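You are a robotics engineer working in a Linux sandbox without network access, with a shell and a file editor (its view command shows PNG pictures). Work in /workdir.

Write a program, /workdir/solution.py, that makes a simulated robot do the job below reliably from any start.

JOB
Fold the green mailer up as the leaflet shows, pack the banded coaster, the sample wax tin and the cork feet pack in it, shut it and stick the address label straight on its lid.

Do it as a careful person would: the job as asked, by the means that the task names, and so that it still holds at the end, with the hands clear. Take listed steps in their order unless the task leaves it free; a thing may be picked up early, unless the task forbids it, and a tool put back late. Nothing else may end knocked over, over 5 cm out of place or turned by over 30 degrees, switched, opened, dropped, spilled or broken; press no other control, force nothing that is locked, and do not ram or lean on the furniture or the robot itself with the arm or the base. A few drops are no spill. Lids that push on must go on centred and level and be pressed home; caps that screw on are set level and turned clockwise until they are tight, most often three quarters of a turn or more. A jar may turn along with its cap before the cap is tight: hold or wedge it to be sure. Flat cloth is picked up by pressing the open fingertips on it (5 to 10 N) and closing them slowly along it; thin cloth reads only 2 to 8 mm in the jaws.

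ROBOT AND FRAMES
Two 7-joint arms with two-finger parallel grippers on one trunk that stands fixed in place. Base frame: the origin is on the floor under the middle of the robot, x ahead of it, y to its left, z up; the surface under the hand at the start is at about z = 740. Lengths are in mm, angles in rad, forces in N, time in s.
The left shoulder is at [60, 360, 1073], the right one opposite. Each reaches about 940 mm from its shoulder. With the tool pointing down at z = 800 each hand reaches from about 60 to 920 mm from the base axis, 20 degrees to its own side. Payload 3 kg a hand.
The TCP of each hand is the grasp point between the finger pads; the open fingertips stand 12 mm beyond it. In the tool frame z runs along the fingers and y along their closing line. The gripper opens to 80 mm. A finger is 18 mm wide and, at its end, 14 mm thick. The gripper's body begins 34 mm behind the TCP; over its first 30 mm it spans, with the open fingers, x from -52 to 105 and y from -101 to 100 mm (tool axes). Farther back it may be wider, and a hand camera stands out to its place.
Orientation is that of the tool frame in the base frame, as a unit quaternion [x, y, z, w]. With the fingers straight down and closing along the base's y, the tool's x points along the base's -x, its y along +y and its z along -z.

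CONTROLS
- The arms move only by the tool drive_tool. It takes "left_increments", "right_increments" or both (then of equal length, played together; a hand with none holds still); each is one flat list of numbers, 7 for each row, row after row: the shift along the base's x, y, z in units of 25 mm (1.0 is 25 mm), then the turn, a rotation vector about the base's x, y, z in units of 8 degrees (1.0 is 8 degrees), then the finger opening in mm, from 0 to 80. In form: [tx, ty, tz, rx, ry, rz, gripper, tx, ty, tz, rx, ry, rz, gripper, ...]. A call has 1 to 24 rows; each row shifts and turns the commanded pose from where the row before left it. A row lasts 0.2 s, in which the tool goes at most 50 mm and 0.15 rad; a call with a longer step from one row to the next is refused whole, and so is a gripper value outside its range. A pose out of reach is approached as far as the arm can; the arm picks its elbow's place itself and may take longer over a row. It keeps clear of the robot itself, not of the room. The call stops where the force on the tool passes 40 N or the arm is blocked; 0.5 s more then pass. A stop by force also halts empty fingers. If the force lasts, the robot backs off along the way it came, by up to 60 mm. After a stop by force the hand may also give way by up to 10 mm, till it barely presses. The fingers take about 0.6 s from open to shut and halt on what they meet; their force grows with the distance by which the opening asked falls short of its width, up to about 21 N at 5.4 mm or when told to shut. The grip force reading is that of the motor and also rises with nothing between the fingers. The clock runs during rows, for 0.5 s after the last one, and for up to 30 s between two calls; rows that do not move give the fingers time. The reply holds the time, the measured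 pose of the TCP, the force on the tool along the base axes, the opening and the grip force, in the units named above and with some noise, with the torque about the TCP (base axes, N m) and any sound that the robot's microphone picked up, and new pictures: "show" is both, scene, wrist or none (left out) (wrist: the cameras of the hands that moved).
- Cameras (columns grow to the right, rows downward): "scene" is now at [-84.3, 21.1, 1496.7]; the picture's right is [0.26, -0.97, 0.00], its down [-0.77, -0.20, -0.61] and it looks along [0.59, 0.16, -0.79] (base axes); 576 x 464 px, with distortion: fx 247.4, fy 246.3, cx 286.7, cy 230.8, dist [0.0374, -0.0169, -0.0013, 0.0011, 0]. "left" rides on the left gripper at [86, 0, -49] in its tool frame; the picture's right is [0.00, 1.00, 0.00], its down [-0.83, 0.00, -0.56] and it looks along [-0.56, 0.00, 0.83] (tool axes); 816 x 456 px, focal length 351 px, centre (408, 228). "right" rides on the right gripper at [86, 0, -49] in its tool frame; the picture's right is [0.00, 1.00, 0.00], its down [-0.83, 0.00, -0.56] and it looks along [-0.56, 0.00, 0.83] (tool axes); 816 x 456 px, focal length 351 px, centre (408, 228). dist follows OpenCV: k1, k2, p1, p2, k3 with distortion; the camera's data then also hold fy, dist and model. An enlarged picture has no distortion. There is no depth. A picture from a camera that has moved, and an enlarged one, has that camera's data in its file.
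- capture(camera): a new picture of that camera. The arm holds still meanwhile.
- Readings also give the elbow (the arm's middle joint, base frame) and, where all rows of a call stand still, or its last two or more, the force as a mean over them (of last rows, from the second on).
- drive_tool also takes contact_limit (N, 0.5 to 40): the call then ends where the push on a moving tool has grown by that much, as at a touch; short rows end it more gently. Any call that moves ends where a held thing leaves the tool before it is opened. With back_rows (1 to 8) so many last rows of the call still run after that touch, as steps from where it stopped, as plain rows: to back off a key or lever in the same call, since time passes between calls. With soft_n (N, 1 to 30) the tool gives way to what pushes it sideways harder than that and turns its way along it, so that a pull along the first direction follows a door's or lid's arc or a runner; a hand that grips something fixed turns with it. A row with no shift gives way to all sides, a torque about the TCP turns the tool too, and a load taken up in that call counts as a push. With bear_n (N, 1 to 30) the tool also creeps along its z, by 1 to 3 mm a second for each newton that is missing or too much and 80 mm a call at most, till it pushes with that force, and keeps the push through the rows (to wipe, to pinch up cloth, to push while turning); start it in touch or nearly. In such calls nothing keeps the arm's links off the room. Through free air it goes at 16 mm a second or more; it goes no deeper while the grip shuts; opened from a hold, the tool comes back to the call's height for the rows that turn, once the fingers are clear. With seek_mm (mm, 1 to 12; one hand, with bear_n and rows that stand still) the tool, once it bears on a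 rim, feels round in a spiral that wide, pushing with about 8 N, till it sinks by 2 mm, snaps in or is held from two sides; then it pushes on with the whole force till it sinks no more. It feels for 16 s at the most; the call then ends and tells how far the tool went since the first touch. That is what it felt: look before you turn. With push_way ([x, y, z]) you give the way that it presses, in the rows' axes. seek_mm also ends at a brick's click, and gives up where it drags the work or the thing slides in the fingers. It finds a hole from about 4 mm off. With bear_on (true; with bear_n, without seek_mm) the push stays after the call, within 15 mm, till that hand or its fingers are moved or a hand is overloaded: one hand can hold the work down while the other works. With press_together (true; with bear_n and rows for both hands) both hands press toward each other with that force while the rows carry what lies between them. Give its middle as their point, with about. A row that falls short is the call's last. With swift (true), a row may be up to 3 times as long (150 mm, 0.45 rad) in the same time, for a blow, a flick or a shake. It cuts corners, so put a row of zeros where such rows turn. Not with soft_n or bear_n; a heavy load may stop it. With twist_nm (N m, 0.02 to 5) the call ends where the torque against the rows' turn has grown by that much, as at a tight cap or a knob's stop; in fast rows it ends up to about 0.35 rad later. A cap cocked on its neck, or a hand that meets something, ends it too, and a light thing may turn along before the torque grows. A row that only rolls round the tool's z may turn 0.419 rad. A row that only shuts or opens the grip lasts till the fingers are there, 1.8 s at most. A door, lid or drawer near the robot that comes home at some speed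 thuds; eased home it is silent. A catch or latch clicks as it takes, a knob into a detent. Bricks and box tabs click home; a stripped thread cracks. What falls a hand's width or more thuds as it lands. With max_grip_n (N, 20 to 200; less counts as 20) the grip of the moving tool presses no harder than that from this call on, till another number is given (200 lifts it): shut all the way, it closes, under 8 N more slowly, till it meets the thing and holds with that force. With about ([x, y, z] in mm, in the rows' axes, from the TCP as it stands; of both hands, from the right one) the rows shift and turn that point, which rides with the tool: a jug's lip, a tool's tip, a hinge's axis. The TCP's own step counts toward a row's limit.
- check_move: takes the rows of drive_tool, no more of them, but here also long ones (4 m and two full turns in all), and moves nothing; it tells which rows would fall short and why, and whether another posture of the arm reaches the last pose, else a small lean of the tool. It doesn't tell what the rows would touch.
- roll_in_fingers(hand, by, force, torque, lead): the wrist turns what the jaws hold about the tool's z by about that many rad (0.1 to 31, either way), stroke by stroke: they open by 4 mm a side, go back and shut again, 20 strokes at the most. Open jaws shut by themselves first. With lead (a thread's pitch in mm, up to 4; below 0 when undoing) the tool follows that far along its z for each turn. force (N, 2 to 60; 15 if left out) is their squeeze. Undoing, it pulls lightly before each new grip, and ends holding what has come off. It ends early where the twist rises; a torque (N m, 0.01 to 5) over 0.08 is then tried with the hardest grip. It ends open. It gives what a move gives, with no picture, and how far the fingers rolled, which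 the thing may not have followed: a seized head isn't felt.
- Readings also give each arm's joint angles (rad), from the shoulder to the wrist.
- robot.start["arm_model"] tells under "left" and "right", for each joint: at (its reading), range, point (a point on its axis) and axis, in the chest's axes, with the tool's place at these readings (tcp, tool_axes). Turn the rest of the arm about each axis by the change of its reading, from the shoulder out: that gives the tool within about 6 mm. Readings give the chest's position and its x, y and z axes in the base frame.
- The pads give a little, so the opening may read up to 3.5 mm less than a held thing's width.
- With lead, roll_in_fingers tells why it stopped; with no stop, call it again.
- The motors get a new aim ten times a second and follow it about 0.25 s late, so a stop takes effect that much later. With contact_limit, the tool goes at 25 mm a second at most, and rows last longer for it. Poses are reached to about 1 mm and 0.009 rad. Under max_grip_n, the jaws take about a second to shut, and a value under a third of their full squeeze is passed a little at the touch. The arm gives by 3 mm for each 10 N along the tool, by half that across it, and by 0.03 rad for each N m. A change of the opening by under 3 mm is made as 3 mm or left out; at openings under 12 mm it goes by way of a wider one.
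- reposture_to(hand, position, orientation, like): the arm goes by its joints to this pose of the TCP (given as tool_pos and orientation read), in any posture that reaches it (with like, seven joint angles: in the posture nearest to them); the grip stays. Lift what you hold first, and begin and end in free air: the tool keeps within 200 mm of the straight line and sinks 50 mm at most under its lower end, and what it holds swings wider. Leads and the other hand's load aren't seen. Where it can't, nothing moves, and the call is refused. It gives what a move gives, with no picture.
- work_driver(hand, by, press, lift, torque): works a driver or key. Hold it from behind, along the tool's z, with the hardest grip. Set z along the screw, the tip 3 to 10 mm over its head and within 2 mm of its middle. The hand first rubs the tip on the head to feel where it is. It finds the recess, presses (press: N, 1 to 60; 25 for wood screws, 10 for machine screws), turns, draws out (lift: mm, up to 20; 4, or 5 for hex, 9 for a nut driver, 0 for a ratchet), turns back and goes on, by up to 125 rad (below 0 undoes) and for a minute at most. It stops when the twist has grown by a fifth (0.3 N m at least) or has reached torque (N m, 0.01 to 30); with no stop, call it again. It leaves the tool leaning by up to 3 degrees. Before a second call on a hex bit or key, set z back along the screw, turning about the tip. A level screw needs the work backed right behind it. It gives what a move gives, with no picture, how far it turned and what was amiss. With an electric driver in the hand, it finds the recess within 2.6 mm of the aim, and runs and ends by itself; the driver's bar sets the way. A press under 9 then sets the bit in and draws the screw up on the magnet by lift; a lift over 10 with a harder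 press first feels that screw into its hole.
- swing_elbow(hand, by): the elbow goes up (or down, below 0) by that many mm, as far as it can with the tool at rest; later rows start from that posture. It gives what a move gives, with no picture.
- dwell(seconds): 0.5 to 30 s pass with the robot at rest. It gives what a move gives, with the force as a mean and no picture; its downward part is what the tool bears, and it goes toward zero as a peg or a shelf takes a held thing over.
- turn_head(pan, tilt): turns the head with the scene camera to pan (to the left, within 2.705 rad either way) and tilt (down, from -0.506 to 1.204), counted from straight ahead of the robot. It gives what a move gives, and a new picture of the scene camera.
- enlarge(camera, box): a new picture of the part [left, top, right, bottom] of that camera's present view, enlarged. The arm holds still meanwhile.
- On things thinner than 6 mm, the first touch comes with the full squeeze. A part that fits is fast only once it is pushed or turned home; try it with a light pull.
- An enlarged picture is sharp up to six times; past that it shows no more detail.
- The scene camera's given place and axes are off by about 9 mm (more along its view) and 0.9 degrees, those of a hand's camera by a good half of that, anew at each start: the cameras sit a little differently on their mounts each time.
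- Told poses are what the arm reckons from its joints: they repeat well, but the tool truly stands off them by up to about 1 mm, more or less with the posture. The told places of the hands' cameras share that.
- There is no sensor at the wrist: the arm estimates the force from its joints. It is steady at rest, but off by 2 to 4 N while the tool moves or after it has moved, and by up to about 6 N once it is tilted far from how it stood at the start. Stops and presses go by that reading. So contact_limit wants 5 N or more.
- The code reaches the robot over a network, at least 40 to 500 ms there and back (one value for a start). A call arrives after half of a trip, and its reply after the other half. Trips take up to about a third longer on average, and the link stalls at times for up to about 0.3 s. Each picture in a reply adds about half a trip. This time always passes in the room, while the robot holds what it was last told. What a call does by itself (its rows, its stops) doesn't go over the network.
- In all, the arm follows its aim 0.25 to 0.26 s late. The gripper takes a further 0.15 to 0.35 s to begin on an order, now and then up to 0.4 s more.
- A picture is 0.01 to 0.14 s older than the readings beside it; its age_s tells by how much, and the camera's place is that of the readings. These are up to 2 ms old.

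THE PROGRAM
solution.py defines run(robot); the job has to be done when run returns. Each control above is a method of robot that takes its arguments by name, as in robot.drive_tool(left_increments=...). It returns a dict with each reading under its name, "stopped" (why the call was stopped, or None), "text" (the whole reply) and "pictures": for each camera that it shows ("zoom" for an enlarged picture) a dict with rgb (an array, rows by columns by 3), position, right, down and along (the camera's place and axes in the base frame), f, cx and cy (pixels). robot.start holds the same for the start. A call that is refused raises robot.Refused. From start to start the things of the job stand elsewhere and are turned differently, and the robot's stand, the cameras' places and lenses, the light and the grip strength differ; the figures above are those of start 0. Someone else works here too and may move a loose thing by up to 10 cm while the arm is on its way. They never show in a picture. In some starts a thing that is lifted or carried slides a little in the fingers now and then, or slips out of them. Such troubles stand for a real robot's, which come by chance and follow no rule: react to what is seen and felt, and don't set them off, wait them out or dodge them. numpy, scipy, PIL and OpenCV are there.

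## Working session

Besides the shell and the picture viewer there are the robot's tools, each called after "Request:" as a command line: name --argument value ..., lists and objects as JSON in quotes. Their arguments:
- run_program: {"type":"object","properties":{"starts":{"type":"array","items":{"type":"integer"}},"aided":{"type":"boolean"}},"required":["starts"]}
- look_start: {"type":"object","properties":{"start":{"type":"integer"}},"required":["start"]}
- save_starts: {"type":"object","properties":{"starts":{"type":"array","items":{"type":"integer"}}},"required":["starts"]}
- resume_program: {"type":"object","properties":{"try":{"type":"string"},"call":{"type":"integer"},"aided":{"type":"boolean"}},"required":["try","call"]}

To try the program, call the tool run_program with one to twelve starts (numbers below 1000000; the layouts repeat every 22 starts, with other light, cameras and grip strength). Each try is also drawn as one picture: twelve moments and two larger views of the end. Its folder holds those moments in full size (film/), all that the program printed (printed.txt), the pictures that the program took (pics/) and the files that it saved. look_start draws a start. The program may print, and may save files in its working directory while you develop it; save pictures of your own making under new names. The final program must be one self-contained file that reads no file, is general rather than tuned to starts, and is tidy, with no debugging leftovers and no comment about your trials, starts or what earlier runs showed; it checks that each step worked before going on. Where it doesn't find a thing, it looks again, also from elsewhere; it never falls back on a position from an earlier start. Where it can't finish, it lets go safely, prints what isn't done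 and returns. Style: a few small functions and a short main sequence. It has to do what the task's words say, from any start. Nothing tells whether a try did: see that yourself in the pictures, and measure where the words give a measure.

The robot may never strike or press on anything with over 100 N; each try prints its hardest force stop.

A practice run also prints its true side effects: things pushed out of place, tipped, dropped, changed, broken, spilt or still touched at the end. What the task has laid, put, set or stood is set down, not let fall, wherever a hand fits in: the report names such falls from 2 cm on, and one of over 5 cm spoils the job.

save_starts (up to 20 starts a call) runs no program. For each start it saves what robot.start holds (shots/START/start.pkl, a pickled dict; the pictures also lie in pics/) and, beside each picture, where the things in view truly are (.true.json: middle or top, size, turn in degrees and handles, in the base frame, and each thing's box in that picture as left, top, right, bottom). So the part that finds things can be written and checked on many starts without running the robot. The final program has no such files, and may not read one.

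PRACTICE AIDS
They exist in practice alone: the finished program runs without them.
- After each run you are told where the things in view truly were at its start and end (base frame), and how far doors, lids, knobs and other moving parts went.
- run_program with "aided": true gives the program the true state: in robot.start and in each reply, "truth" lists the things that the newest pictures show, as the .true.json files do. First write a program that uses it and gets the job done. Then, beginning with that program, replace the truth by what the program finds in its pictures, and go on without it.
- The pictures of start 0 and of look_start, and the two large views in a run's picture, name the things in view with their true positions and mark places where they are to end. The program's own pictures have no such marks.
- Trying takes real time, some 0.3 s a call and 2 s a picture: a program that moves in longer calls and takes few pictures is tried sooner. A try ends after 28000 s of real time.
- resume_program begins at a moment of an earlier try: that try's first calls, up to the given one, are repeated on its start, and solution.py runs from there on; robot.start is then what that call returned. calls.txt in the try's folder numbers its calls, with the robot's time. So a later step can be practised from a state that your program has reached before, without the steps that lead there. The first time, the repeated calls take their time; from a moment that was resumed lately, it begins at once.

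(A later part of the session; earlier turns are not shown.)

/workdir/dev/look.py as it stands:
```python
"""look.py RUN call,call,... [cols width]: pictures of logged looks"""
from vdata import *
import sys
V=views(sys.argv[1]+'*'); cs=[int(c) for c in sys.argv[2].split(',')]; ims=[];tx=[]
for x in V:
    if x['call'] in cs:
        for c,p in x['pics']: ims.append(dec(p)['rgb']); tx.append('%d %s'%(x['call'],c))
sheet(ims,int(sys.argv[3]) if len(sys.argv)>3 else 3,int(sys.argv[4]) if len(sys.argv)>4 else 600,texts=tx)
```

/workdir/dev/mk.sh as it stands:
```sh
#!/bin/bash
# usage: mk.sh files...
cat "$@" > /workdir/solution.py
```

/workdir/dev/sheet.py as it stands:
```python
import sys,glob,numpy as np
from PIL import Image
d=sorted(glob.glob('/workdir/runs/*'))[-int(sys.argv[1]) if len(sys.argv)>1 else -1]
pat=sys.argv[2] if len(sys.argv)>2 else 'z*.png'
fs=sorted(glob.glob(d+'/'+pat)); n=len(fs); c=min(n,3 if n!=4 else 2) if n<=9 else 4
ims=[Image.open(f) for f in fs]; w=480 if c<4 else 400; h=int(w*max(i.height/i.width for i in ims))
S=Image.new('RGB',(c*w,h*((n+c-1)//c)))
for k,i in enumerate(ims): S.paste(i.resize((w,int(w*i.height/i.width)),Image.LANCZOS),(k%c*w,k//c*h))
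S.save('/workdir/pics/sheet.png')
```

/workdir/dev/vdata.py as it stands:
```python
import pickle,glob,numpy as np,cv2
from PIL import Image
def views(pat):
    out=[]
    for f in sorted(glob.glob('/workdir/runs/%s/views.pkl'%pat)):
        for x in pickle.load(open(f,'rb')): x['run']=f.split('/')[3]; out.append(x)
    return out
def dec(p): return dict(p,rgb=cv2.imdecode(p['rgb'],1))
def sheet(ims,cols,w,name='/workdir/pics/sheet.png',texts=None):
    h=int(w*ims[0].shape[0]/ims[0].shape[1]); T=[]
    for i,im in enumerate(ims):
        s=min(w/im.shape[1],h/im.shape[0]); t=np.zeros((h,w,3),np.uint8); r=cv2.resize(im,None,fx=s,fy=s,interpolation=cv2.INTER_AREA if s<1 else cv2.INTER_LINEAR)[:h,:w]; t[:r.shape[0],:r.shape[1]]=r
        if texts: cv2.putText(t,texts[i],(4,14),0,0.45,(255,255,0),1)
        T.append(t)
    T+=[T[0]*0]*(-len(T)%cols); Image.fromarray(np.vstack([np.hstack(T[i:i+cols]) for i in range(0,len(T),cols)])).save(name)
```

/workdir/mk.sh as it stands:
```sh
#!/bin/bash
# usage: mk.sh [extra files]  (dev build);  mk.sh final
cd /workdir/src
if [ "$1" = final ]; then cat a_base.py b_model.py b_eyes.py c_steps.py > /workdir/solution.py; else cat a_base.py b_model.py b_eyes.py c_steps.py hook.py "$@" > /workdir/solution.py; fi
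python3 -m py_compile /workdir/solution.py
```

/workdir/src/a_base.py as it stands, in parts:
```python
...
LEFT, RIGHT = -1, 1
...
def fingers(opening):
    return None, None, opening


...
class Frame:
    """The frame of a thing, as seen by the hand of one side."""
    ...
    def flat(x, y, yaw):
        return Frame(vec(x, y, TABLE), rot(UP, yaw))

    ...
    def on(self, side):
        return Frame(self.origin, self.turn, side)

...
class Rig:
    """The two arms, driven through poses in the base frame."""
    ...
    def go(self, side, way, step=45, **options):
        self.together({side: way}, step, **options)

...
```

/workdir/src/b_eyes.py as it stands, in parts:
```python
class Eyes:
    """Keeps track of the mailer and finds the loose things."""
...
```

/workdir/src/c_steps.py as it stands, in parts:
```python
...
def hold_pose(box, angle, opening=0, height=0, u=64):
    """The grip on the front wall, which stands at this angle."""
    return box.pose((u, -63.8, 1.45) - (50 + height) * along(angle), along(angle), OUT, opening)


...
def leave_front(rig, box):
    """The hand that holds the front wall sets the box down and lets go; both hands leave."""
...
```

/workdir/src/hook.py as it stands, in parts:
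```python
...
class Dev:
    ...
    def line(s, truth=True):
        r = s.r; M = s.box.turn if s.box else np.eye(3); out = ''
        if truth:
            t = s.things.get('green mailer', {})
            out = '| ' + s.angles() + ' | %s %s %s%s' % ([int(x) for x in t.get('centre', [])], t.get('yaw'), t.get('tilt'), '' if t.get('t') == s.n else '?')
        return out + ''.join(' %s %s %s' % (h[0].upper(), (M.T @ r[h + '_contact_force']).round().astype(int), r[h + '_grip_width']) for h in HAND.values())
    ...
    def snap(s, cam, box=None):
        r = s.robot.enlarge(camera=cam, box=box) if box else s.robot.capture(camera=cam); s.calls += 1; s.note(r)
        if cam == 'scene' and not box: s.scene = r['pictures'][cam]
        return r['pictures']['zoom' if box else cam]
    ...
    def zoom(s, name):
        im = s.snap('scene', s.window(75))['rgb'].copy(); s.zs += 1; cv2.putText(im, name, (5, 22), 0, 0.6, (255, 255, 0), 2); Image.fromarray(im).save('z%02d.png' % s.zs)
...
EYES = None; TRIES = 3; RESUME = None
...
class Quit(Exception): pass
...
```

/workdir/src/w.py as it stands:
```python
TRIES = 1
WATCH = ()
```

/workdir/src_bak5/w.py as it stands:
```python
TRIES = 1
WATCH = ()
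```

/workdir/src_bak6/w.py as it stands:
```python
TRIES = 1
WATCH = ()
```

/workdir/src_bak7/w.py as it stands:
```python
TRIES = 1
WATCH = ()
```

```bash
cd /workdir; sed -n '/^STEP 2/,$p' runs/148_start182/log.txt | cut -f1 | cut -c1-200 | head -60
```

```text
STEP 2 call 98 t=172 fold_ears 
~99 fold_ears/hold_front:2  L [ 2 -1  0] 0.0 R [ 1  1 -1] 56.1 
~100 fold_ears/hold_front:2  L [ 1 -1 -1] 0.0 R [ 0  1 -1] 50.0 
@100 fold_ears/hold_front locate at [432.89, -6.24, -93.57] mis 0 FW=66 BW=64  
~103 fold_ears/hold_front:4  L [ 1  0 -1] 0.0 R [1 0 0] 50.0 
#104 NOTE fold_ears/hold_front:5 ['stopped in row 1 (right hand): the force on the tool passed its limit at 40 N (the readings are from after the stop); the commanded pose is now the measured one']
#104 fold_ears/hold_front:5 |  | [] None None? L [ 1 -1  0] 0.0 R [-2  0  0] 2.3 
~107 fold_ears/hold_front:5  L [ 1 -1  0] 0.0 R [-2  0  0] 2.3 
@107 fold_ears locate at [433.05, -6.75, -93.93] mis 343 FW=78 BW=63  
~110 fold_ears/tip_up:2  L [ 1 -1  0] 0.0 R [ 0  1 -1] 2.3 
~111 fold_ears/crease_ears:14  L [1 0 0] 0.0 R [-1  0  0] 2.4 
~112 fold_ears/crease_ears:14  L [ 0 -1  0] 0.0 R [0 0 0] 2.4 
~113 fold_ears/crease_ears:15  L [-1  0  1] 0.0 R [ 0  0 -3] 2.3 
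~115 fold_ears/crease_ears:15  L [ 0 -1 -1] 0.0 R [ 0  1 -2] 2.3 
~116 fold_ears/crease_ears:16  L [ 0 -1 -1] 0.0 R [ 0  1 -2] 2.3 
~117 fold_ears/crease_ears:17  L [ 1 -2 -1] 0.0 R [ 2  2 -1] 2.3 
~119 fold_ears/crease_ears:17  L [ 0 -1 -1] 0.0 R [0 3 0] 2.3 
~120 fold_ears:4  L [ 1 -1 -1] 0.0 R [0 2 0] 2.3 
~121 fold_ears/leave_front:3  L [ 0  0 -1] 0.0 R [2 3 2] 2.3 
~122 fold_ears/leave_front:4  L [ 0  0 -1] 0.0 R [2 2 2] 35.5 
~123 fold_ears/leave_front:4  L [ 0 -1 -1] 0.0 R [ 0  2 -1] 35.6 
~124 fold_ears/leave_front:5  L [0 0 0] 0.0 R [-1  1 -2] 35.6 
~125 fold_ears/leave_front:6  L [0 0 1] 0.0 R [2 1 0] 35.6 
~126 fold_ears/leave_front:6  L [0 0 0] 0.0 R [0 1 0] 35.6 
@126 fold_ears locate at [450.67, -3.0, -100.64] mis 4966 FW=65 BW=64 L=60 LOW=96 LLW=-16 RBE=24  
SNAG 128 the mailer does not look as it should |  | [] None None? L [0 0 0] 0.0 R [0 1 0] 35.6
Trouble: the mailer does not look as it should
~130 let_go:13  L [0 0 0] 0.0 R [1 0 0] 35.6 
~131 let_go:13  L [0 0 0] 0.0 R [1 0 0] 35.6 
@131  locate at [448.61, -9.3, -100.31] mis 4138 FW=65 BW=64 L=60 TF=4 LFE=68 LLW=-16 RBE=36  
Trouble: the mailer does not look as it should
~133 let_go:13  L [0 0 0] 0.0 R [1 1 0] 35.6 
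~134 let_go:13  L [0 0 0] 0.0 R [1 1 0] 35.6 
@134  locate at [448.39, -10.36, -100.39] mis 3939 FW=60 BW=64 L=60 TF=4 LFE=68 LLW=-20 RBE=36  
Trouble: the mailer does not look as it should
~136 let_go:13  L [0 0 0] 0.0 R [0 0 0] 35.6 
~137 let_go:13  L [0 0 0] 0.0 R [0 0 0] 35.6 
@137  locate at [448.37, -10.41, -100.37] mis 3994 FW=65 BW=64 L=60 TF=4 LFE=68 LLW=-24 RBE=36  
Trouble: the mailer does not look as it should
~139 let_go:13  L [0 0 0] 0.0 R [0 0 0] 35.6 
~140 let_go:13  L [0 0 0] 0.0 R [0 0 0] 35.6 
Not done: fold the left ears in; fold the right ears in; crease the right flap; roll the right wall over; roll the left wall over; pack the coaster; pack the tin; pack the cork feet; fold the left win
END t=381 calls=140
```

```bash
cd /workdir/dev; grep -n "def sheet" -A12 vdata.py sheet.py | head -30; python3 look.py 148_start182 100,107,126,131 3 620; ls -t /workdir/pics /tmp/*.png 2>/dev/null | head -3
```

```text
vdata.py:9:def sheet(ims,cols,w,name='/workdir/pics/sheet.png',texts=None):
vdata.py-10-    h=int(w*ims[0].shape[0]/ims[0].shape[1]); T=[]
vdata.py-11-    for i,im in enumerate(ims):
vdata.py-12-        s=min(w/im.shape[1],h/im.shape[0]); t=np.zeros((h,w,3),np.uint8); r=cv2.resize(im,None,fx=s,fy=s,interpolation=cv2.INTER_AREA if s<1 else cv2.INTER_LINEAR)[:h,:w]; t[:r.shape[0],:r.shape[1]]=r
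vdata.py-13-        if texts: cv2.putText(t,texts[i],(4,14),0,0.45,(255,255,0),1)
vdata.py-14-        T.append(t)
vdata.py-15-    T+=[T[0]*0]*(-len(T)%cols); Image.fromarray(np.vstack([np.hstack(T[i:i+cols]) for i in range(0,len(T),cols)])).save(name)
/workdir/pics:
sheet.png
q1.png
```

View /workdir/pics/sheet.png

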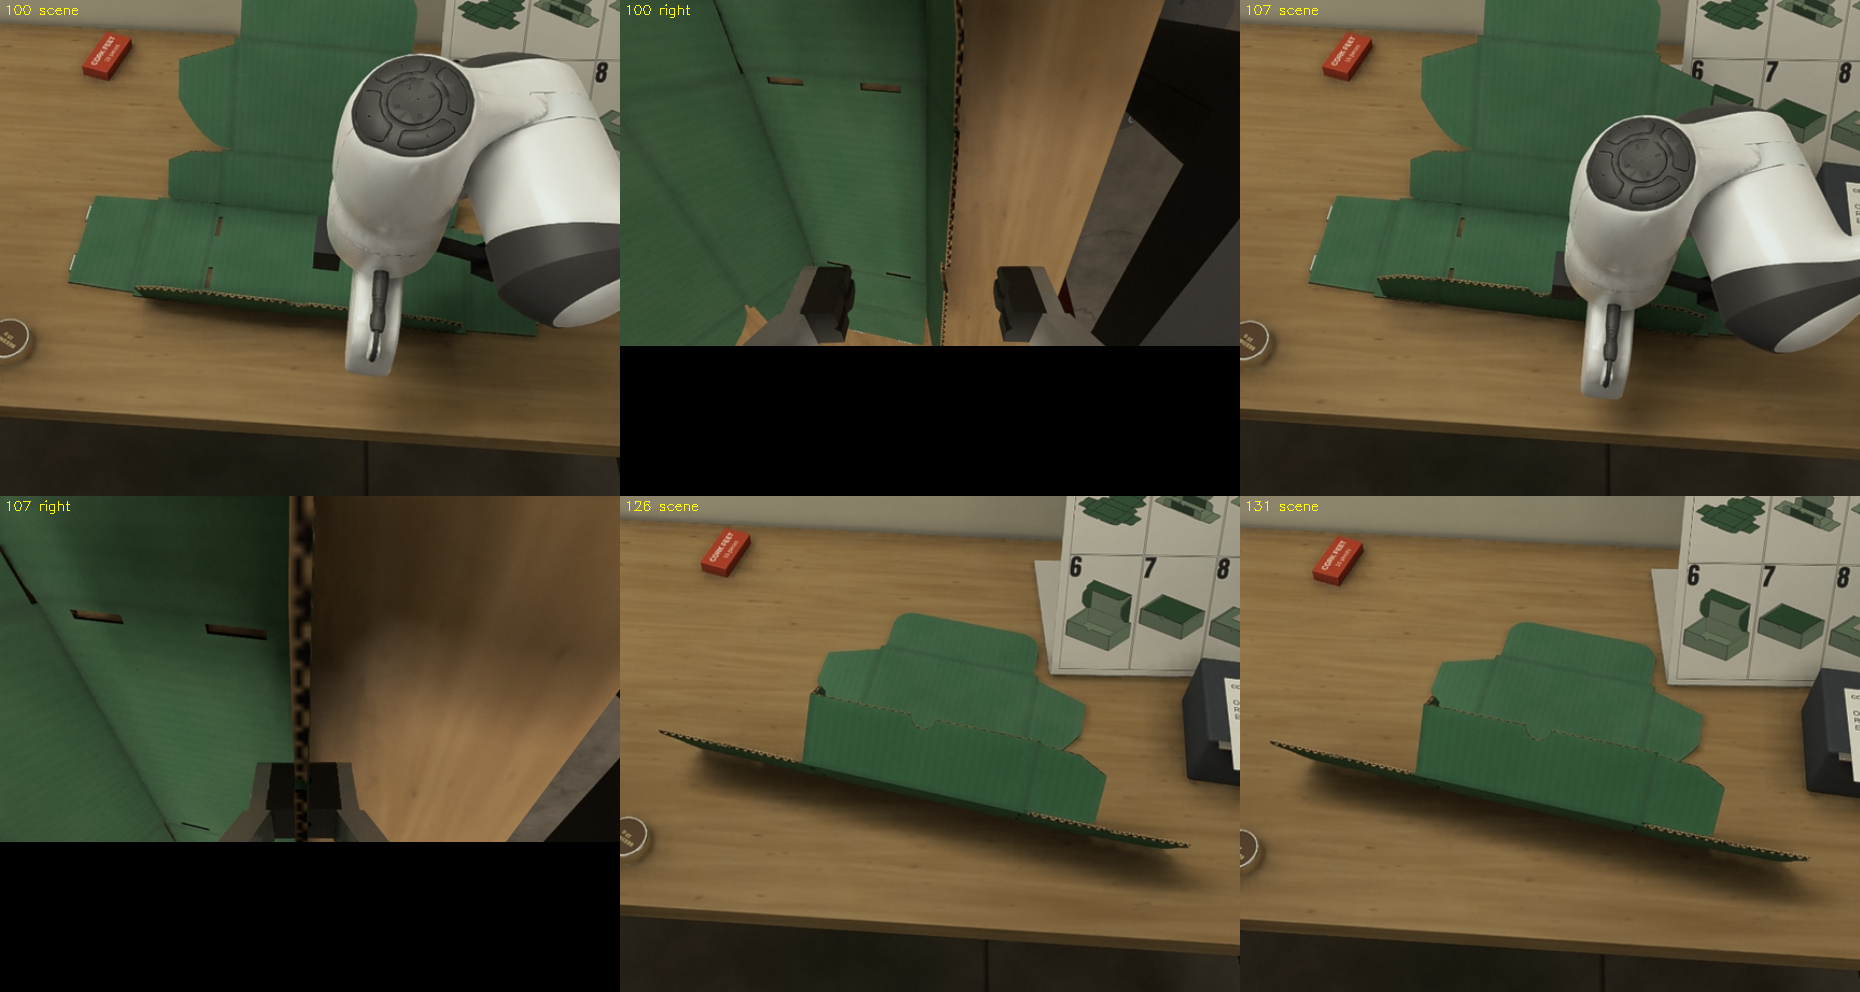

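```bash
cd /workdir; ls runs/148_start182/film; sed -n '100,132p' runs/148_start182/calls.txt | cut -c1-170
```

```text
00_0s.png
01_15s.png
02_39s.png
03_59s.png
04_77s.png
05_96s.png
06_125s.png
07_152s.png
08_193s.png
09_223s.png
10_316s.png
11_381s.png
100 195.0 s drive_tool
101 195.1 s enlarge
102 195.3 s capture
103 197.1 s drive_tool
104 198.4 s drive_tool
105 198.5 s capture
106 198.6 s enlarge
107 199.6 s drive_tool
108 199.7 s enlarge
109 199.9 s capture
110 206.2 s drive_tool
111 209.6 s reposture_to
112 210.5 s drive_tool
113 215.5 s drive_tool
114 220.1 s dwell
115 222.7 s drive_tool
116 225.3 s drive_tool
117 230.6 s drive_tool
118 235.2 s dwell
119 237.4 s drive_tool
120 238.6 s drive_tool
121 240.6 s drive_tool
122 242.8 s drive_tool
123 244.4 s drive_tool
124 247.8 s reposture_to
125 249.4 s drive_tool
126 252.7 s reposture_to
127 252.8 s enlarge
128 282.9 s capture
129 283.1 s enlarge
130 284.3 s reposture_to
131 285.3 s reposture_to
132 285.4 s enlarge
```

```bash
cd /workdir; cat > src/t.py <<'E'
WATCH = ZOOM = ('leave_front', 'free_front', 'main2')
def free_front(rig, box, angle, u=64):
    rig.go(box.side, [fingers(opening) for opening in (7, 12, 18, 26, 36)])
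    for h in (20, 45, 70, 90): rig.go(box.side, [hold_pose(box, angle, 36, h, u)], 20)
def main(robot):
    global EYES
    rig = Rig(robot); EYES = e = Eyes(rig); e.box = DEV.box = Frame.flat(433.05, -6.75, -93.93); rig.opening[RIGHT] = 0; rig.opening[LEFT] = 0
    DEV.zoom('start'); print(DEV.line())
    leave_front(rig, e.box.on(LEFT))
    DEV.zoom('end'); print(DEV.line())
E
./mk.sh w.py t.py
```

```text
(no output)
```

Request:
resume_program --try "148_start182" --call 120 --aided true

```text
start 182: the program ran to its end; ended at 260 s after 26 calls; force stops 1, the hardest at 40 N; side effects: none; picture: runs/149_start182/film.png
truly, at the start (base frame, mm): green mailer middle [411.0, 77.0, 741.0], turned -110.0 degrees; banded coaster middle [440.0, 392.0, 791.0], turned 0.0 degrees; green mailer inside top [414.0, 76.0, 743.0], turned -110.0 degrees; sample wax tin middle [311.0, 281.0, 748.0], turned 62.0 degrees; cork feet pack middle [729.0, 258.0, 748.0], turned -16.0 degrees; address label middle [445.0, -345.0, 815.0], turned -95.0 degrees; coaster stand middle [440.0, 392.0, 748.0], turned -77.0 degrees; green mailer left inner wall middle [483.0, 275.0, 741.0], turned to 0.0 degrees (shut 90.0, open 0.0); green mailer right lid wing middle [553.0, -99.0, 741.0], turned to 0.0 degrees (shut 90.0, open 0.0); green mailer left wall top middle [470.0, 241.0, 741.0], turned to 0.0 degrees (shut 90.0, open 0.0); green mailer tuck flap middle [679.0, -21.0, 741.0], turned to -0.0 degrees (shut 90.0, open 0.0); green mailer lid middle [592.0, 11.0, 741.0], turned to -0.0 degrees (shut 90.0, open 0.0); green mailer left outer wall middle [458.0, 206.0, 741.0], turned to 0.0 degrees (shut 90.0, open 0.0); green mailer right back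 ear middle [457.0, -77.0, 741.0], turned to 0.0 degrees (shut 90.0, open 0.0); mailer leaflet middle [665.0, -352.0, 873.0], turned -87.0 degrees; green mailer left front ear middle [364.0, 231.0, 741.0], turned to -0.0 degrees (shut 90.0, open 0.0)
truly, at the end (base frame, mm): green mailer middle [349.0, 0.0, 798.0], turned -103.0 degrees; banded coaster middle [440.0, 392.0, 791.0], turned 0.0 degrees; green mailer inside top [352.0, -1.0, 795.0], turned -103.0 degrees; sample wax tin middle [311.0, 281.0, 748.0], turned 62.0 degrees; cork feet pack middle [729.0, 258.0, 748.0], turned -16.0 degrees; address label middle [445.0, -345.0, 815.0], turned -95.0 degrees; small gauge middle [457.0, 748.0, 768.0], turned -90.0 degrees; coaster stand middle [440.0, 392.0, 748.0], turned -77.0 degrees; label feeder middle [471.0, -348.0, 777.0], turned -95.0 degrees
truly, parts that move: green mailer left inner wall turns from 90 (shut) to 0 (open) degrees: 0 at the start, 0 to 0 on the way, -0 at the end; green mailer right lid wing turns from 90 (shut) to 0 (open) degrees: 0 at the start, 0 to 0.2 on the way, 0.2 at the end; green mailer left wall top turns from 90 (shut) to 0 (open) degrees: 0 at the start, -0.1 to 0 on the way, -0.1 at the end; green mailer tuck flap turns from 90 (shut) to 0 (open) degrees: -0 at the start, -0 to 0.6 on the way, 0.6 at the end; green mailer lid turns from 90 (shut) to 0 (open) degrees: -0 at the start, -1.8 to 0.4 on the way, -0.3 at the end; green mailer left outer wall turns from 90 (shut) to 0 (open) degrees: 0 at the start, -0.1 to 1.5 on the way, 0.2 at the end; green mailer right back ear turns from 90 (shut) to 0 (open) degrees: 0 at the start, 0 to 0.5 on the way, 0.4 at the end; green mailer left front ear turns from 90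 (shut) to 0 (open) degrees: -0 at the start, -0 to 151.4 on the way, 86.9 at the end
```

```bash
cd /workdir; cat runs/149*/log.txt | cut -f1 | cut -c1-200; cat dev/sheet.py | head -20
```

```text
| BW=58.4 FW=86.8 LBE=88.9 LFE=87.5 RIW=9.2 RWT=10.2 | [432, -20, 804] -94.0 22 L [ 1 -1 -1] 0.0 R [0 2 0] 2.3
#3 leave_front:3 | BW=59.2 FW=78.4 LBE=88.4 LFE=87 | [432, -7, 742] -94.0 0 L [ 1 -1 -1] 0.0 R [0 1 4] 2.3 
#6 leave_front/free_front:1 | BW=60.4 FW=79.4 LBE=88.4 LFE=87 | [446, -7, 743] -94.0 1 L [ 1 -1 -1] 0.0 R [0 2 1] 35.6 
#9 leave_front/free_front:2 | BW=60.5 FW=71 LBE=88.4 LFE=87 | [441, -7, 753] -94.0 10 L [ 1 -1 -1] 0.0 R [-1  0 -1] 35.6 
#12 leave_front/free_front:2 | BW=60.5 FW=63.9 LBE=88.4 LFE=87 | [429, -6, 765] -94.0 21 L [ 1 -1  0] 0.0 R [-1 -1 -2] 35.6 
#15 leave_front/free_front:2 | BW=62 FW=64 LBE=88.4 LFE=87 | [405, -5, 777] -94.0 33 L [ 1 -1 -1] 0.0 R [-1  3  1] 35.6 
#18 leave_front/free_front:2 | BW=62 FW=63.5 LBE=88.4 LFE=87 | [380, -4, 789] -94.0 46 L [ 1 -1  0] 0.0 R [-2  1  1] 35.6 
~21 leave_front:5  L [1 1 0] 0.0 R [-2  1  1] 35.6 
#22 leave_front:6 | BW=61.4 FW=59.3 LBE=88.3 LFE=86.9 | [349, 0, 798] -103.0 61 L [2 0 0] 0.0 R [ 2  1 -1] 35.6 
~25 leave_front:6  L [ 1 -1  0] 0.0 R [0 1 0] 35.6 
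|  | [349, 0, 798] -103.0 61 L [ 1 -1  0] 0.0 R [0 1 0] 35.6
END t=260 calls=26
import sys,glob,numpy as np
from PIL import Image
d=sorted(glob.glob('/workdir/runs/*'))[-int(sys.argv[1]) if len(sys.argv)>1 else -1]
pat=sys.argv[2] if len(sys.argv)>2 else 'z*.png'
fs=sorted(glob.glob(d+'/'+pat)); n=len(fs); c=min(n,3 if n!=4 else 2) if n<=9 else 4
ims=[Image.open(f) for f in fs]; w=480 if c<4 else 400; h=int(w*max(i.height/i.width for i in ims))
S=Image.new('RGB',(c*w,h*((n+c-1)//c)))
for k,i in enumerate(ims): S.paste(i.resize((w,int(w*i.height/i.width)),Image.LANCZOS),(k%c*w,k//c*h))
S.save('/workdir/pics/sheet.png')
```

```bash
cd /workdir; grep -H 'force on the tool passed' runs/1[0-4]*/log.txt | sed -E 's/log.txt:#[0-9]+ NOTE//; s/\[.stopped in row//; s/: the force.*//' | awk '{print $2}' | sort | uniq -c | sort -rn | head -20; echo; grep -H 'force on the tool passed' runs/1[0-4]*/log.txt | grep -E 'hold_front' | cut -c1-90; echo; grep -hE 'hold_front:5 ' runs/14[58]*/log.txt | cut -f1 | awk '{$1="";print}' | cut -c1-100 | head -40; python3 dev/sheet.py 1
```

```text
      8 a
      4 first_wall/roll_wall:2
      3 raise_walls/raise_back:6
      3 pick:7
      3 pick:11
      2 raise_walls/roll_over:23
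      2 raise_walls/lift_front:12
      2 fold_ears/hold_front:5
      2 93
      2 67
      1 square:7
      1 roll2:2
      1 rest/shut:1
      1 rest/first_wall:8
      1 raise_walls/seize_front:12
      1 raise_walls/roll_over:6
      1 raise_walls/roll_over:5
      1 raise_walls/roll_over:4
      1 raise_walls/roll_over:10
      1 prepare_side/hold_front:5

runs/135_start132/log.txt:#129 NOTE prepare_side/hold_front:5 ['stopped in row 1 (left han
runs/145_start178/log.txt:#105 NOTE fold_ears/hold_front:5 ['stopped in row 1 (right hand)
runs/145_start181/log.txt:#154 NOTE crease_flap/hold_front:5 ['stopped in row 1 (left hand
runs/148_start182/log.txt:#104 NOTE fold_ears/hold_front:5 ['stopped in row 1 (right hand)

 fold_ears/hold_front:5 L [-1 2 1] 0.0 R [-1 3 2] 2.7
 fold_ears/hold_front:5 L [0 2 4] 2.7 R [ 1 2 -1] 35.7
 crease_flap/hold_front:5 L [1 0 1] 2.6 R [ 2 1 -1] 0.0
 crease_lid/hold_front:5 L [-2 1 2] 79.7 R [ 1 0 -2] 2.7
 crease_lid/hold_front:5 L [-1 1 2] 2.7 R [ 2 2 -1] 35.7
 fold_ears/hold_front:5 L [0 1 2] 0.0 R [2 2 0] 2.5
 fold_ears/hold_front:5 L [0 1 1] 2.5 R [ 0 0 -3] 36.3
 crease_flap/hold_front:5 L [0 1 0] 2.8 R [1 2 0] 0.0
 crease_lid/hold_front:5 L [0 1 0] 80.0 R [1 1 0] 2.8
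 crease_lid/hold_front:5 L [0 2 1] 2.8 R [2 1 0] 35.6
 NOTE fold_ears/hold_front:5 ['stopped in row 1 (right hand): the force on the tool passed its limit
 fold_ears/hold_front:5 | BW=62.9 FW=77.7 | [469, 33, 742] -90.0 0 L [0 1 1] 0.0 R [1 1 1] 2.3
 fold_ears/hold_front:5 L [0 1 1] 0.0 R [1 1 1] 2.3
 fold_ears/hold_front:5 L [-1 1 3] 2.5 R [2 0 0] 35.8
 crease_flap/hold_front:5 L [-1 0 1] 2.3 R [1 0 0] 0.0
 crease_lid/hold_front:5 L [0 2 1] 79.9 R [1 0 0] 2.5
 crease_lid/hold_front:5 L [-1 0 1] 2.5 R [0 0 0] 35.6
 fold_ears/hold_front:5 L [0 0 1] 0.0 R [-1 2 3] 2.6
 fold_ears/hold_front:5 L [-1 0 1] 2.4 R [-1 0 -2] 36.0
 crease_flap/hold_front:5 L [-1 0 2] 2.4 R [0 1 0] 0.0
 crease_lid/hold_front:5 L [-1 0 1] 80.1 R [-1 1 1] 2.6
 crease_lid/hold_front:5 L [-2 1 1] 2.6 R [-1 0 0] 35.5
 fold_ears/hold_front:5 L [0 0 0] 0.0 R [1 2 3] 2.7
 fold_ears/hold_front:5 L [ 0 -1 2] 2.7 R [ 1 1 -1] 36.4
 crease_flap/hold_front:5 L [ 0 -1 0] 2.4 R [ 1 0 -1] 0.0
 crease_lid/hold_front:5 L [-1 0 0] 79.9 R [ 0 2 -2] 2.7
 crease_lid/hold_front:5 L [0 0 0] 2.7 R [-1 0 0] 35.7
 fold_ears/hold_front:5 L [-2 0 0] 0.0 R [0 0 3] 2.7
 fold_ears/hold_front:5 L [0 0 0] 2.7 R [1 0 1] 36.3
 NOTE crease_flap/hold_front:5 ['stopped in row 1 (left hand): the force on the tool passed its limi
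 crease_flap/hold_front:5 | BW=62.3 FW=75.2 LBE=87.9 LFE=84.6 LOW=8 RBE=89.6 RFE=86.7 | [477, -55, 7
 crease_flap/hold_front:5 L [ 1 0 -2] 2.7 R [0 0 1] 0.0
 crease_lid/hold_front:5 L [ 0 -1 0] 80.0 R [1 1 1] 2.7
 crease_lid/hold_front:5 L [-1 0 0] 2.7 R [1 1 2] 35.5
 fold_ears/hold_front:5 L [-2 2 1] 0.0 R [ 0 0 -2] 2.4
 fold_ears/hold_front:5 L [-4 1 0] 2.6 R [-2 -1 -1] 36.3
 crease_flap/hold_front:5 L [-2 0 0] 2.6 R [ 0 -1 0] 0.0
 crease_lid/hold_front:5 L [1 2 1] 79.6 R [-2 2 -1] 2.6
 crease_lid/hold_front:5 L [0 4 0] 2.6 R [ 0 -1 0] 35.6
 fold_ears/hold_front:5 L [ 0 0 -1] 0.0 R [ 1 -1 -2] 2.7
```

View /workdir/pics/sheet.png

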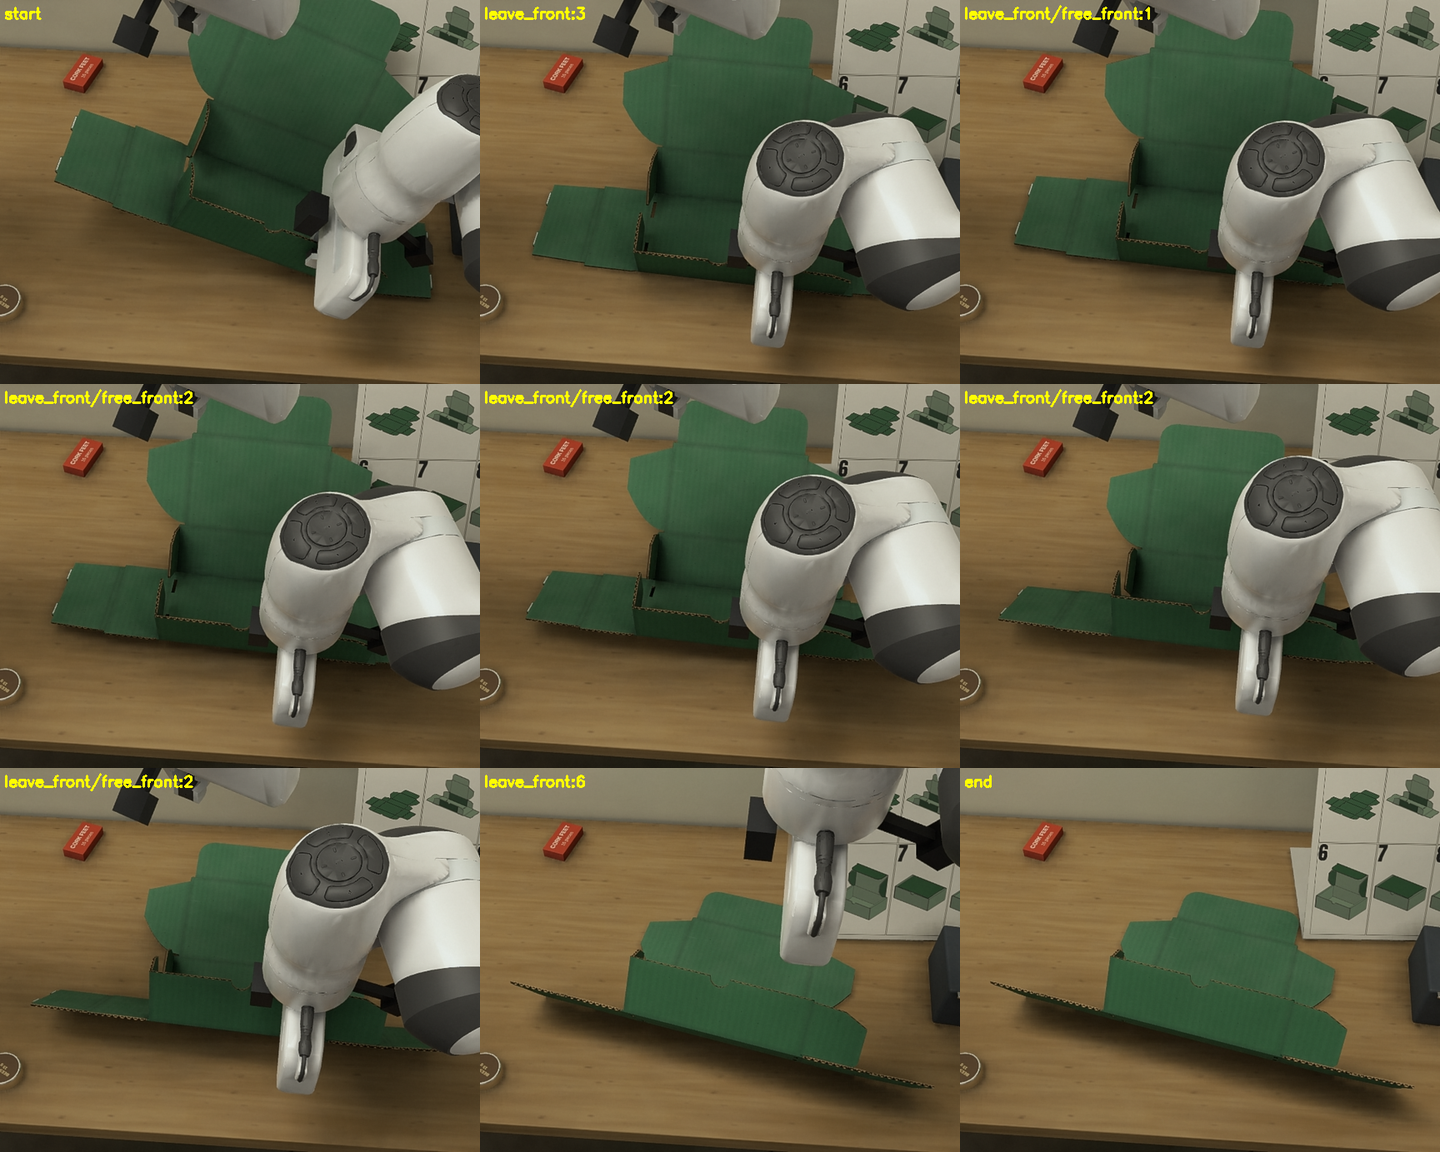

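```bash
cd /workdir; cat > src/t.py <<'E'
WATCH = ('leave_front', 'free_front', 'main2')
def hc(n):
    Image.fromarray(DEV.snap('right', [208, 226, 608, 456])['rgb']).save('z%s.png' % n)
def free_front(rig, box, angle, u=64):
    hc(1)
    rig.go(box.side, [fingers(opening) for opening in (7, 12, 18, 26, 36)]); hc(2)
    rig.go(box.side, [hold_pose(box, angle, 36, 20, u)], 20); hc(3)
    rig.go(box.side, [hold_pose(box, angle, 36, 0, u)], 20); hc(4)
    rig.go(box.side, [hold_pose(box, angle, 36, -6, u)], 3); hc(5)
    rig.go(box.side, [hold_pose(box, angle, 36, 20, u)], 20); hc(6)
    raise Quit()
def main(robot):
    global EYES
    rig = Rig(robot); EYES = e = Eyes(rig); e.box = DEV.box = Frame.flat(433.05, -6.75, -93.93); rig.opening[RIGHT] = 0; rig.opening[LEFT] = 0
    leave_front(rig, e.box.on(LEFT))
E
./mk.sh w.py t.py
```

```text
(no output)
```

Request:
resume_program --try "148_start182" --call 120 --aided true

```text
start 182: the program ran to its end; ended at 252 s after 19 calls; force stops 0; side effects: pk box front is still touched; picture: runs/150_start182/film.png
truly, at the start (base frame, mm): green mailer middle [411.0, 77.0, 741.0], turned -110.0 degrees; banded coaster middle [440.0, 392.0, 791.0], turned 0.0 degrees; green mailer inside top [414.0, 76.0, 743.0], turned -110.0 degrees; sample wax tin middle [311.0, 281.0, 748.0], turned 62.0 degrees; cork feet pack middle [729.0, 258.0, 748.0], turned -16.0 degrees; address label middle [445.0, -345.0, 815.0], turned -95.0 degrees; coaster stand middle [440.0, 392.0, 748.0], turned -77.0 degrees; green mailer left inner wall middle [483.0, 275.0, 741.0], turned to 0.0 degrees (shut 90.0, open 0.0); green mailer right lid wing middle [553.0, -99.0, 741.0], turned to 0.0 degrees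 (shut 90.0, open 0.0); green mailer left wall top middle [470.0, 241.0, 741.0], turned to 0.0 degrees (shut 90.0, open 0.0); green mailer tuck flap middle [679.0, -21.0, 741.0], turned to -0.0 degrees (shut 90.0, open 0.0); green mailer lid middle [592.0, 11.0, 741.0], turned to -0.0 degrees (shut 90.0, open 0.0); green mailer left outer wall middle [458.0, 206.0, 741.0], turned to 0.0 degrees (shut 90.0, open 0.0); green mailer right back ear middle [457.0, -77.0, 741.0], turned to 0.0 degrees (shut 90.0, open 0.0); mailer leaflet middle [665.0, -352.0, 873.0], turned -87.0 degrees; green mailer left front ear middle [364.0, 231.0, 741.0], turned to -0.0 degrees (shut 90.0, open 0.0)
truly, at the end (base frame, mm): green mailer middle [441.0, -7.0, 752.0], turned -94.0 degrees; banded coaster middle [440.0, 392.0, 791.0], turned 0.0 degrees; green mailer inside top [445.0, -7.0, 753.0], turned -94.0 degrees; sample wax tin middle [311.0, 281.0, 748.0], turned 62.0 degrees; cork feet pack middle [729.0, 258.0, 748.0], turned -16.0 degrees; address label middle [445.0, -345.0, 815.0], turned -95.0 degrees; green mailer front wall middle [373.0, -3.0, 796.0], turned to 70.9 degrees (shut 90.0, open 0.0); green mailer right front ear middle [365.0, -131.0, 795.0], turned to -0.0 degrees (shut 90.0, open 0.0); green mailer right outer wall middle [433.0, -144.0, 753.0], turned to 0.4 degrees (shut 90.0, open 0.0); green mailer right wall top middle [430.0, -180.0, 753.0], turned to 1.1 degrees (shut 90.0, open 0.0); green mailer left front ear middle [408.0, 97.0, 800.0], turned to 87.0 degrees (shut 90.0, open 0.0); green mailer right inner wall middle [428.0, -217.0, 754.0], turned to 1.2 degrees (shut 90.0, open 0.0); green mailer right back ear middle [516.0, -141.0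, 767.0], turned to 0.5 degrees (shut 90.0, open 0.0); green mailer back wall middle [525.0, -12.0, 768.0], turned to 61.2 degrees (shut 90.0, open 0.0); green mailer left back ear middle [508.0, 90.0, 785.0], turned to 88.4 degrees (shut 90.0, open 0.0); green mailer left outer wall middle [450.0, 130.0, 753.0], turned to 0.1 degrees (shut 90.0, open 0.0)
truly, parts that move: green mailer left inner wall turns from 90 (shut) to 0 (open) degrees: 0 at the start, 0 to 0 on the way, 0 at the end; green mailer right lid wing turns from 90 (shut) to 0 (open) degrees: 0 at the start, 0 to 0.2 on the way, 0.2 at the end; green mailer left wall top turns from 90 (shut) to 0 (open) degrees: 0 at the start, 0 to 0 on the way, 0 at the end; green mailer tuck flap turns from 90 (shut) to 0 (open) degrees: -0 at the start, -0 to -0 on the way, -0 at the end; green mailer lid turns from 90 (shut) to 0 (open) degrees: -0 at the start, -0.4 to -0 on the way, -0.4 at the end; green mailer left outer wall turns from 90 (shut) to 0 (open) degrees: 0 at the start, 0 to 0.1 on the way, 0.1 at the end; green mailer right back ear turns from 90 (shut) to 0 (open) degrees: 0 at the start, 0 to 0.5 on the way, 0.5 at the end; green mailer left front ear turns from 90 (shut) to 0 (open) degrees: -0 at the start, -0 to 87.5 on the way, 87 at the end
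```

```bash
cd /workdir; cat runs/150*/log.txt | cut -f1 | cut -c1-200; python3 dev/sheet.py 1
```

```text
#2 leave_front:3 | BW=59.3 FW=78.5 LBE=88.4 LFE=87 | [432, -7, 742] -94.0 0 L [ 0 -1 -1] 0.0 R [-1  0  3] 2.3 
#5 leave_front/free_front:2 | BW=60.6 FW=78.5 LBE=88.4 LFE=87 | [447, -7, 743] -94.0 2 L [ 0 -1 -1] 0.0 R [0 1 1] 35.6 
#8 leave_front/free_front:3 | BW=60.7 FW=70.9 LBE=88.4 LFE=87 | [441, -7, 752] -94.0 9 L [ 0 -1 -1] 0.0 R [-1  2  0] 35.8 
#11 leave_front/free_front:4 | BW=60.9 FW=79 LBE=88.4 LFE=87 | [447, -8, 743] -94.0 1 L [ 0 -1 -1] 0.0 R [-2 -1  2] 35.6 
#14 leave_front/free_front:5 | BW=61 FW=80.1 LBE=88.4 LFE=87 | [448, -8, 742] -94.0 0 L [ 0 -1 -1] 0.0 R [ 3 -2 12] 35.8 
#17 leave_front/free_front:6 | BW=61.2 FW=70.8 LBE=88.4 LFE=87 | [441, -7, 753] -94.0 10 L [ 0 -1 -1] 0.0 R [0 1 0] 35.6 
END t=252 calls=19
```

View /workdir/pics/sheet.png

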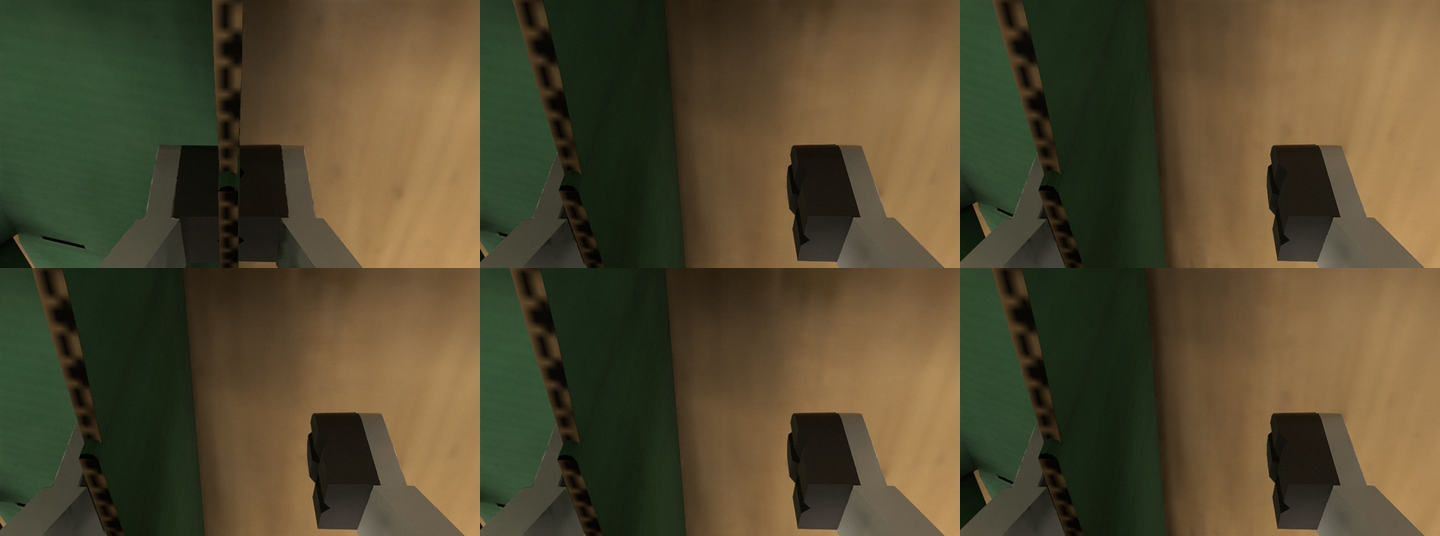

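```bash
cd /workdir/dev; python3 look.py 148_start15 262,266 3 620
```

```text
(no output)
```

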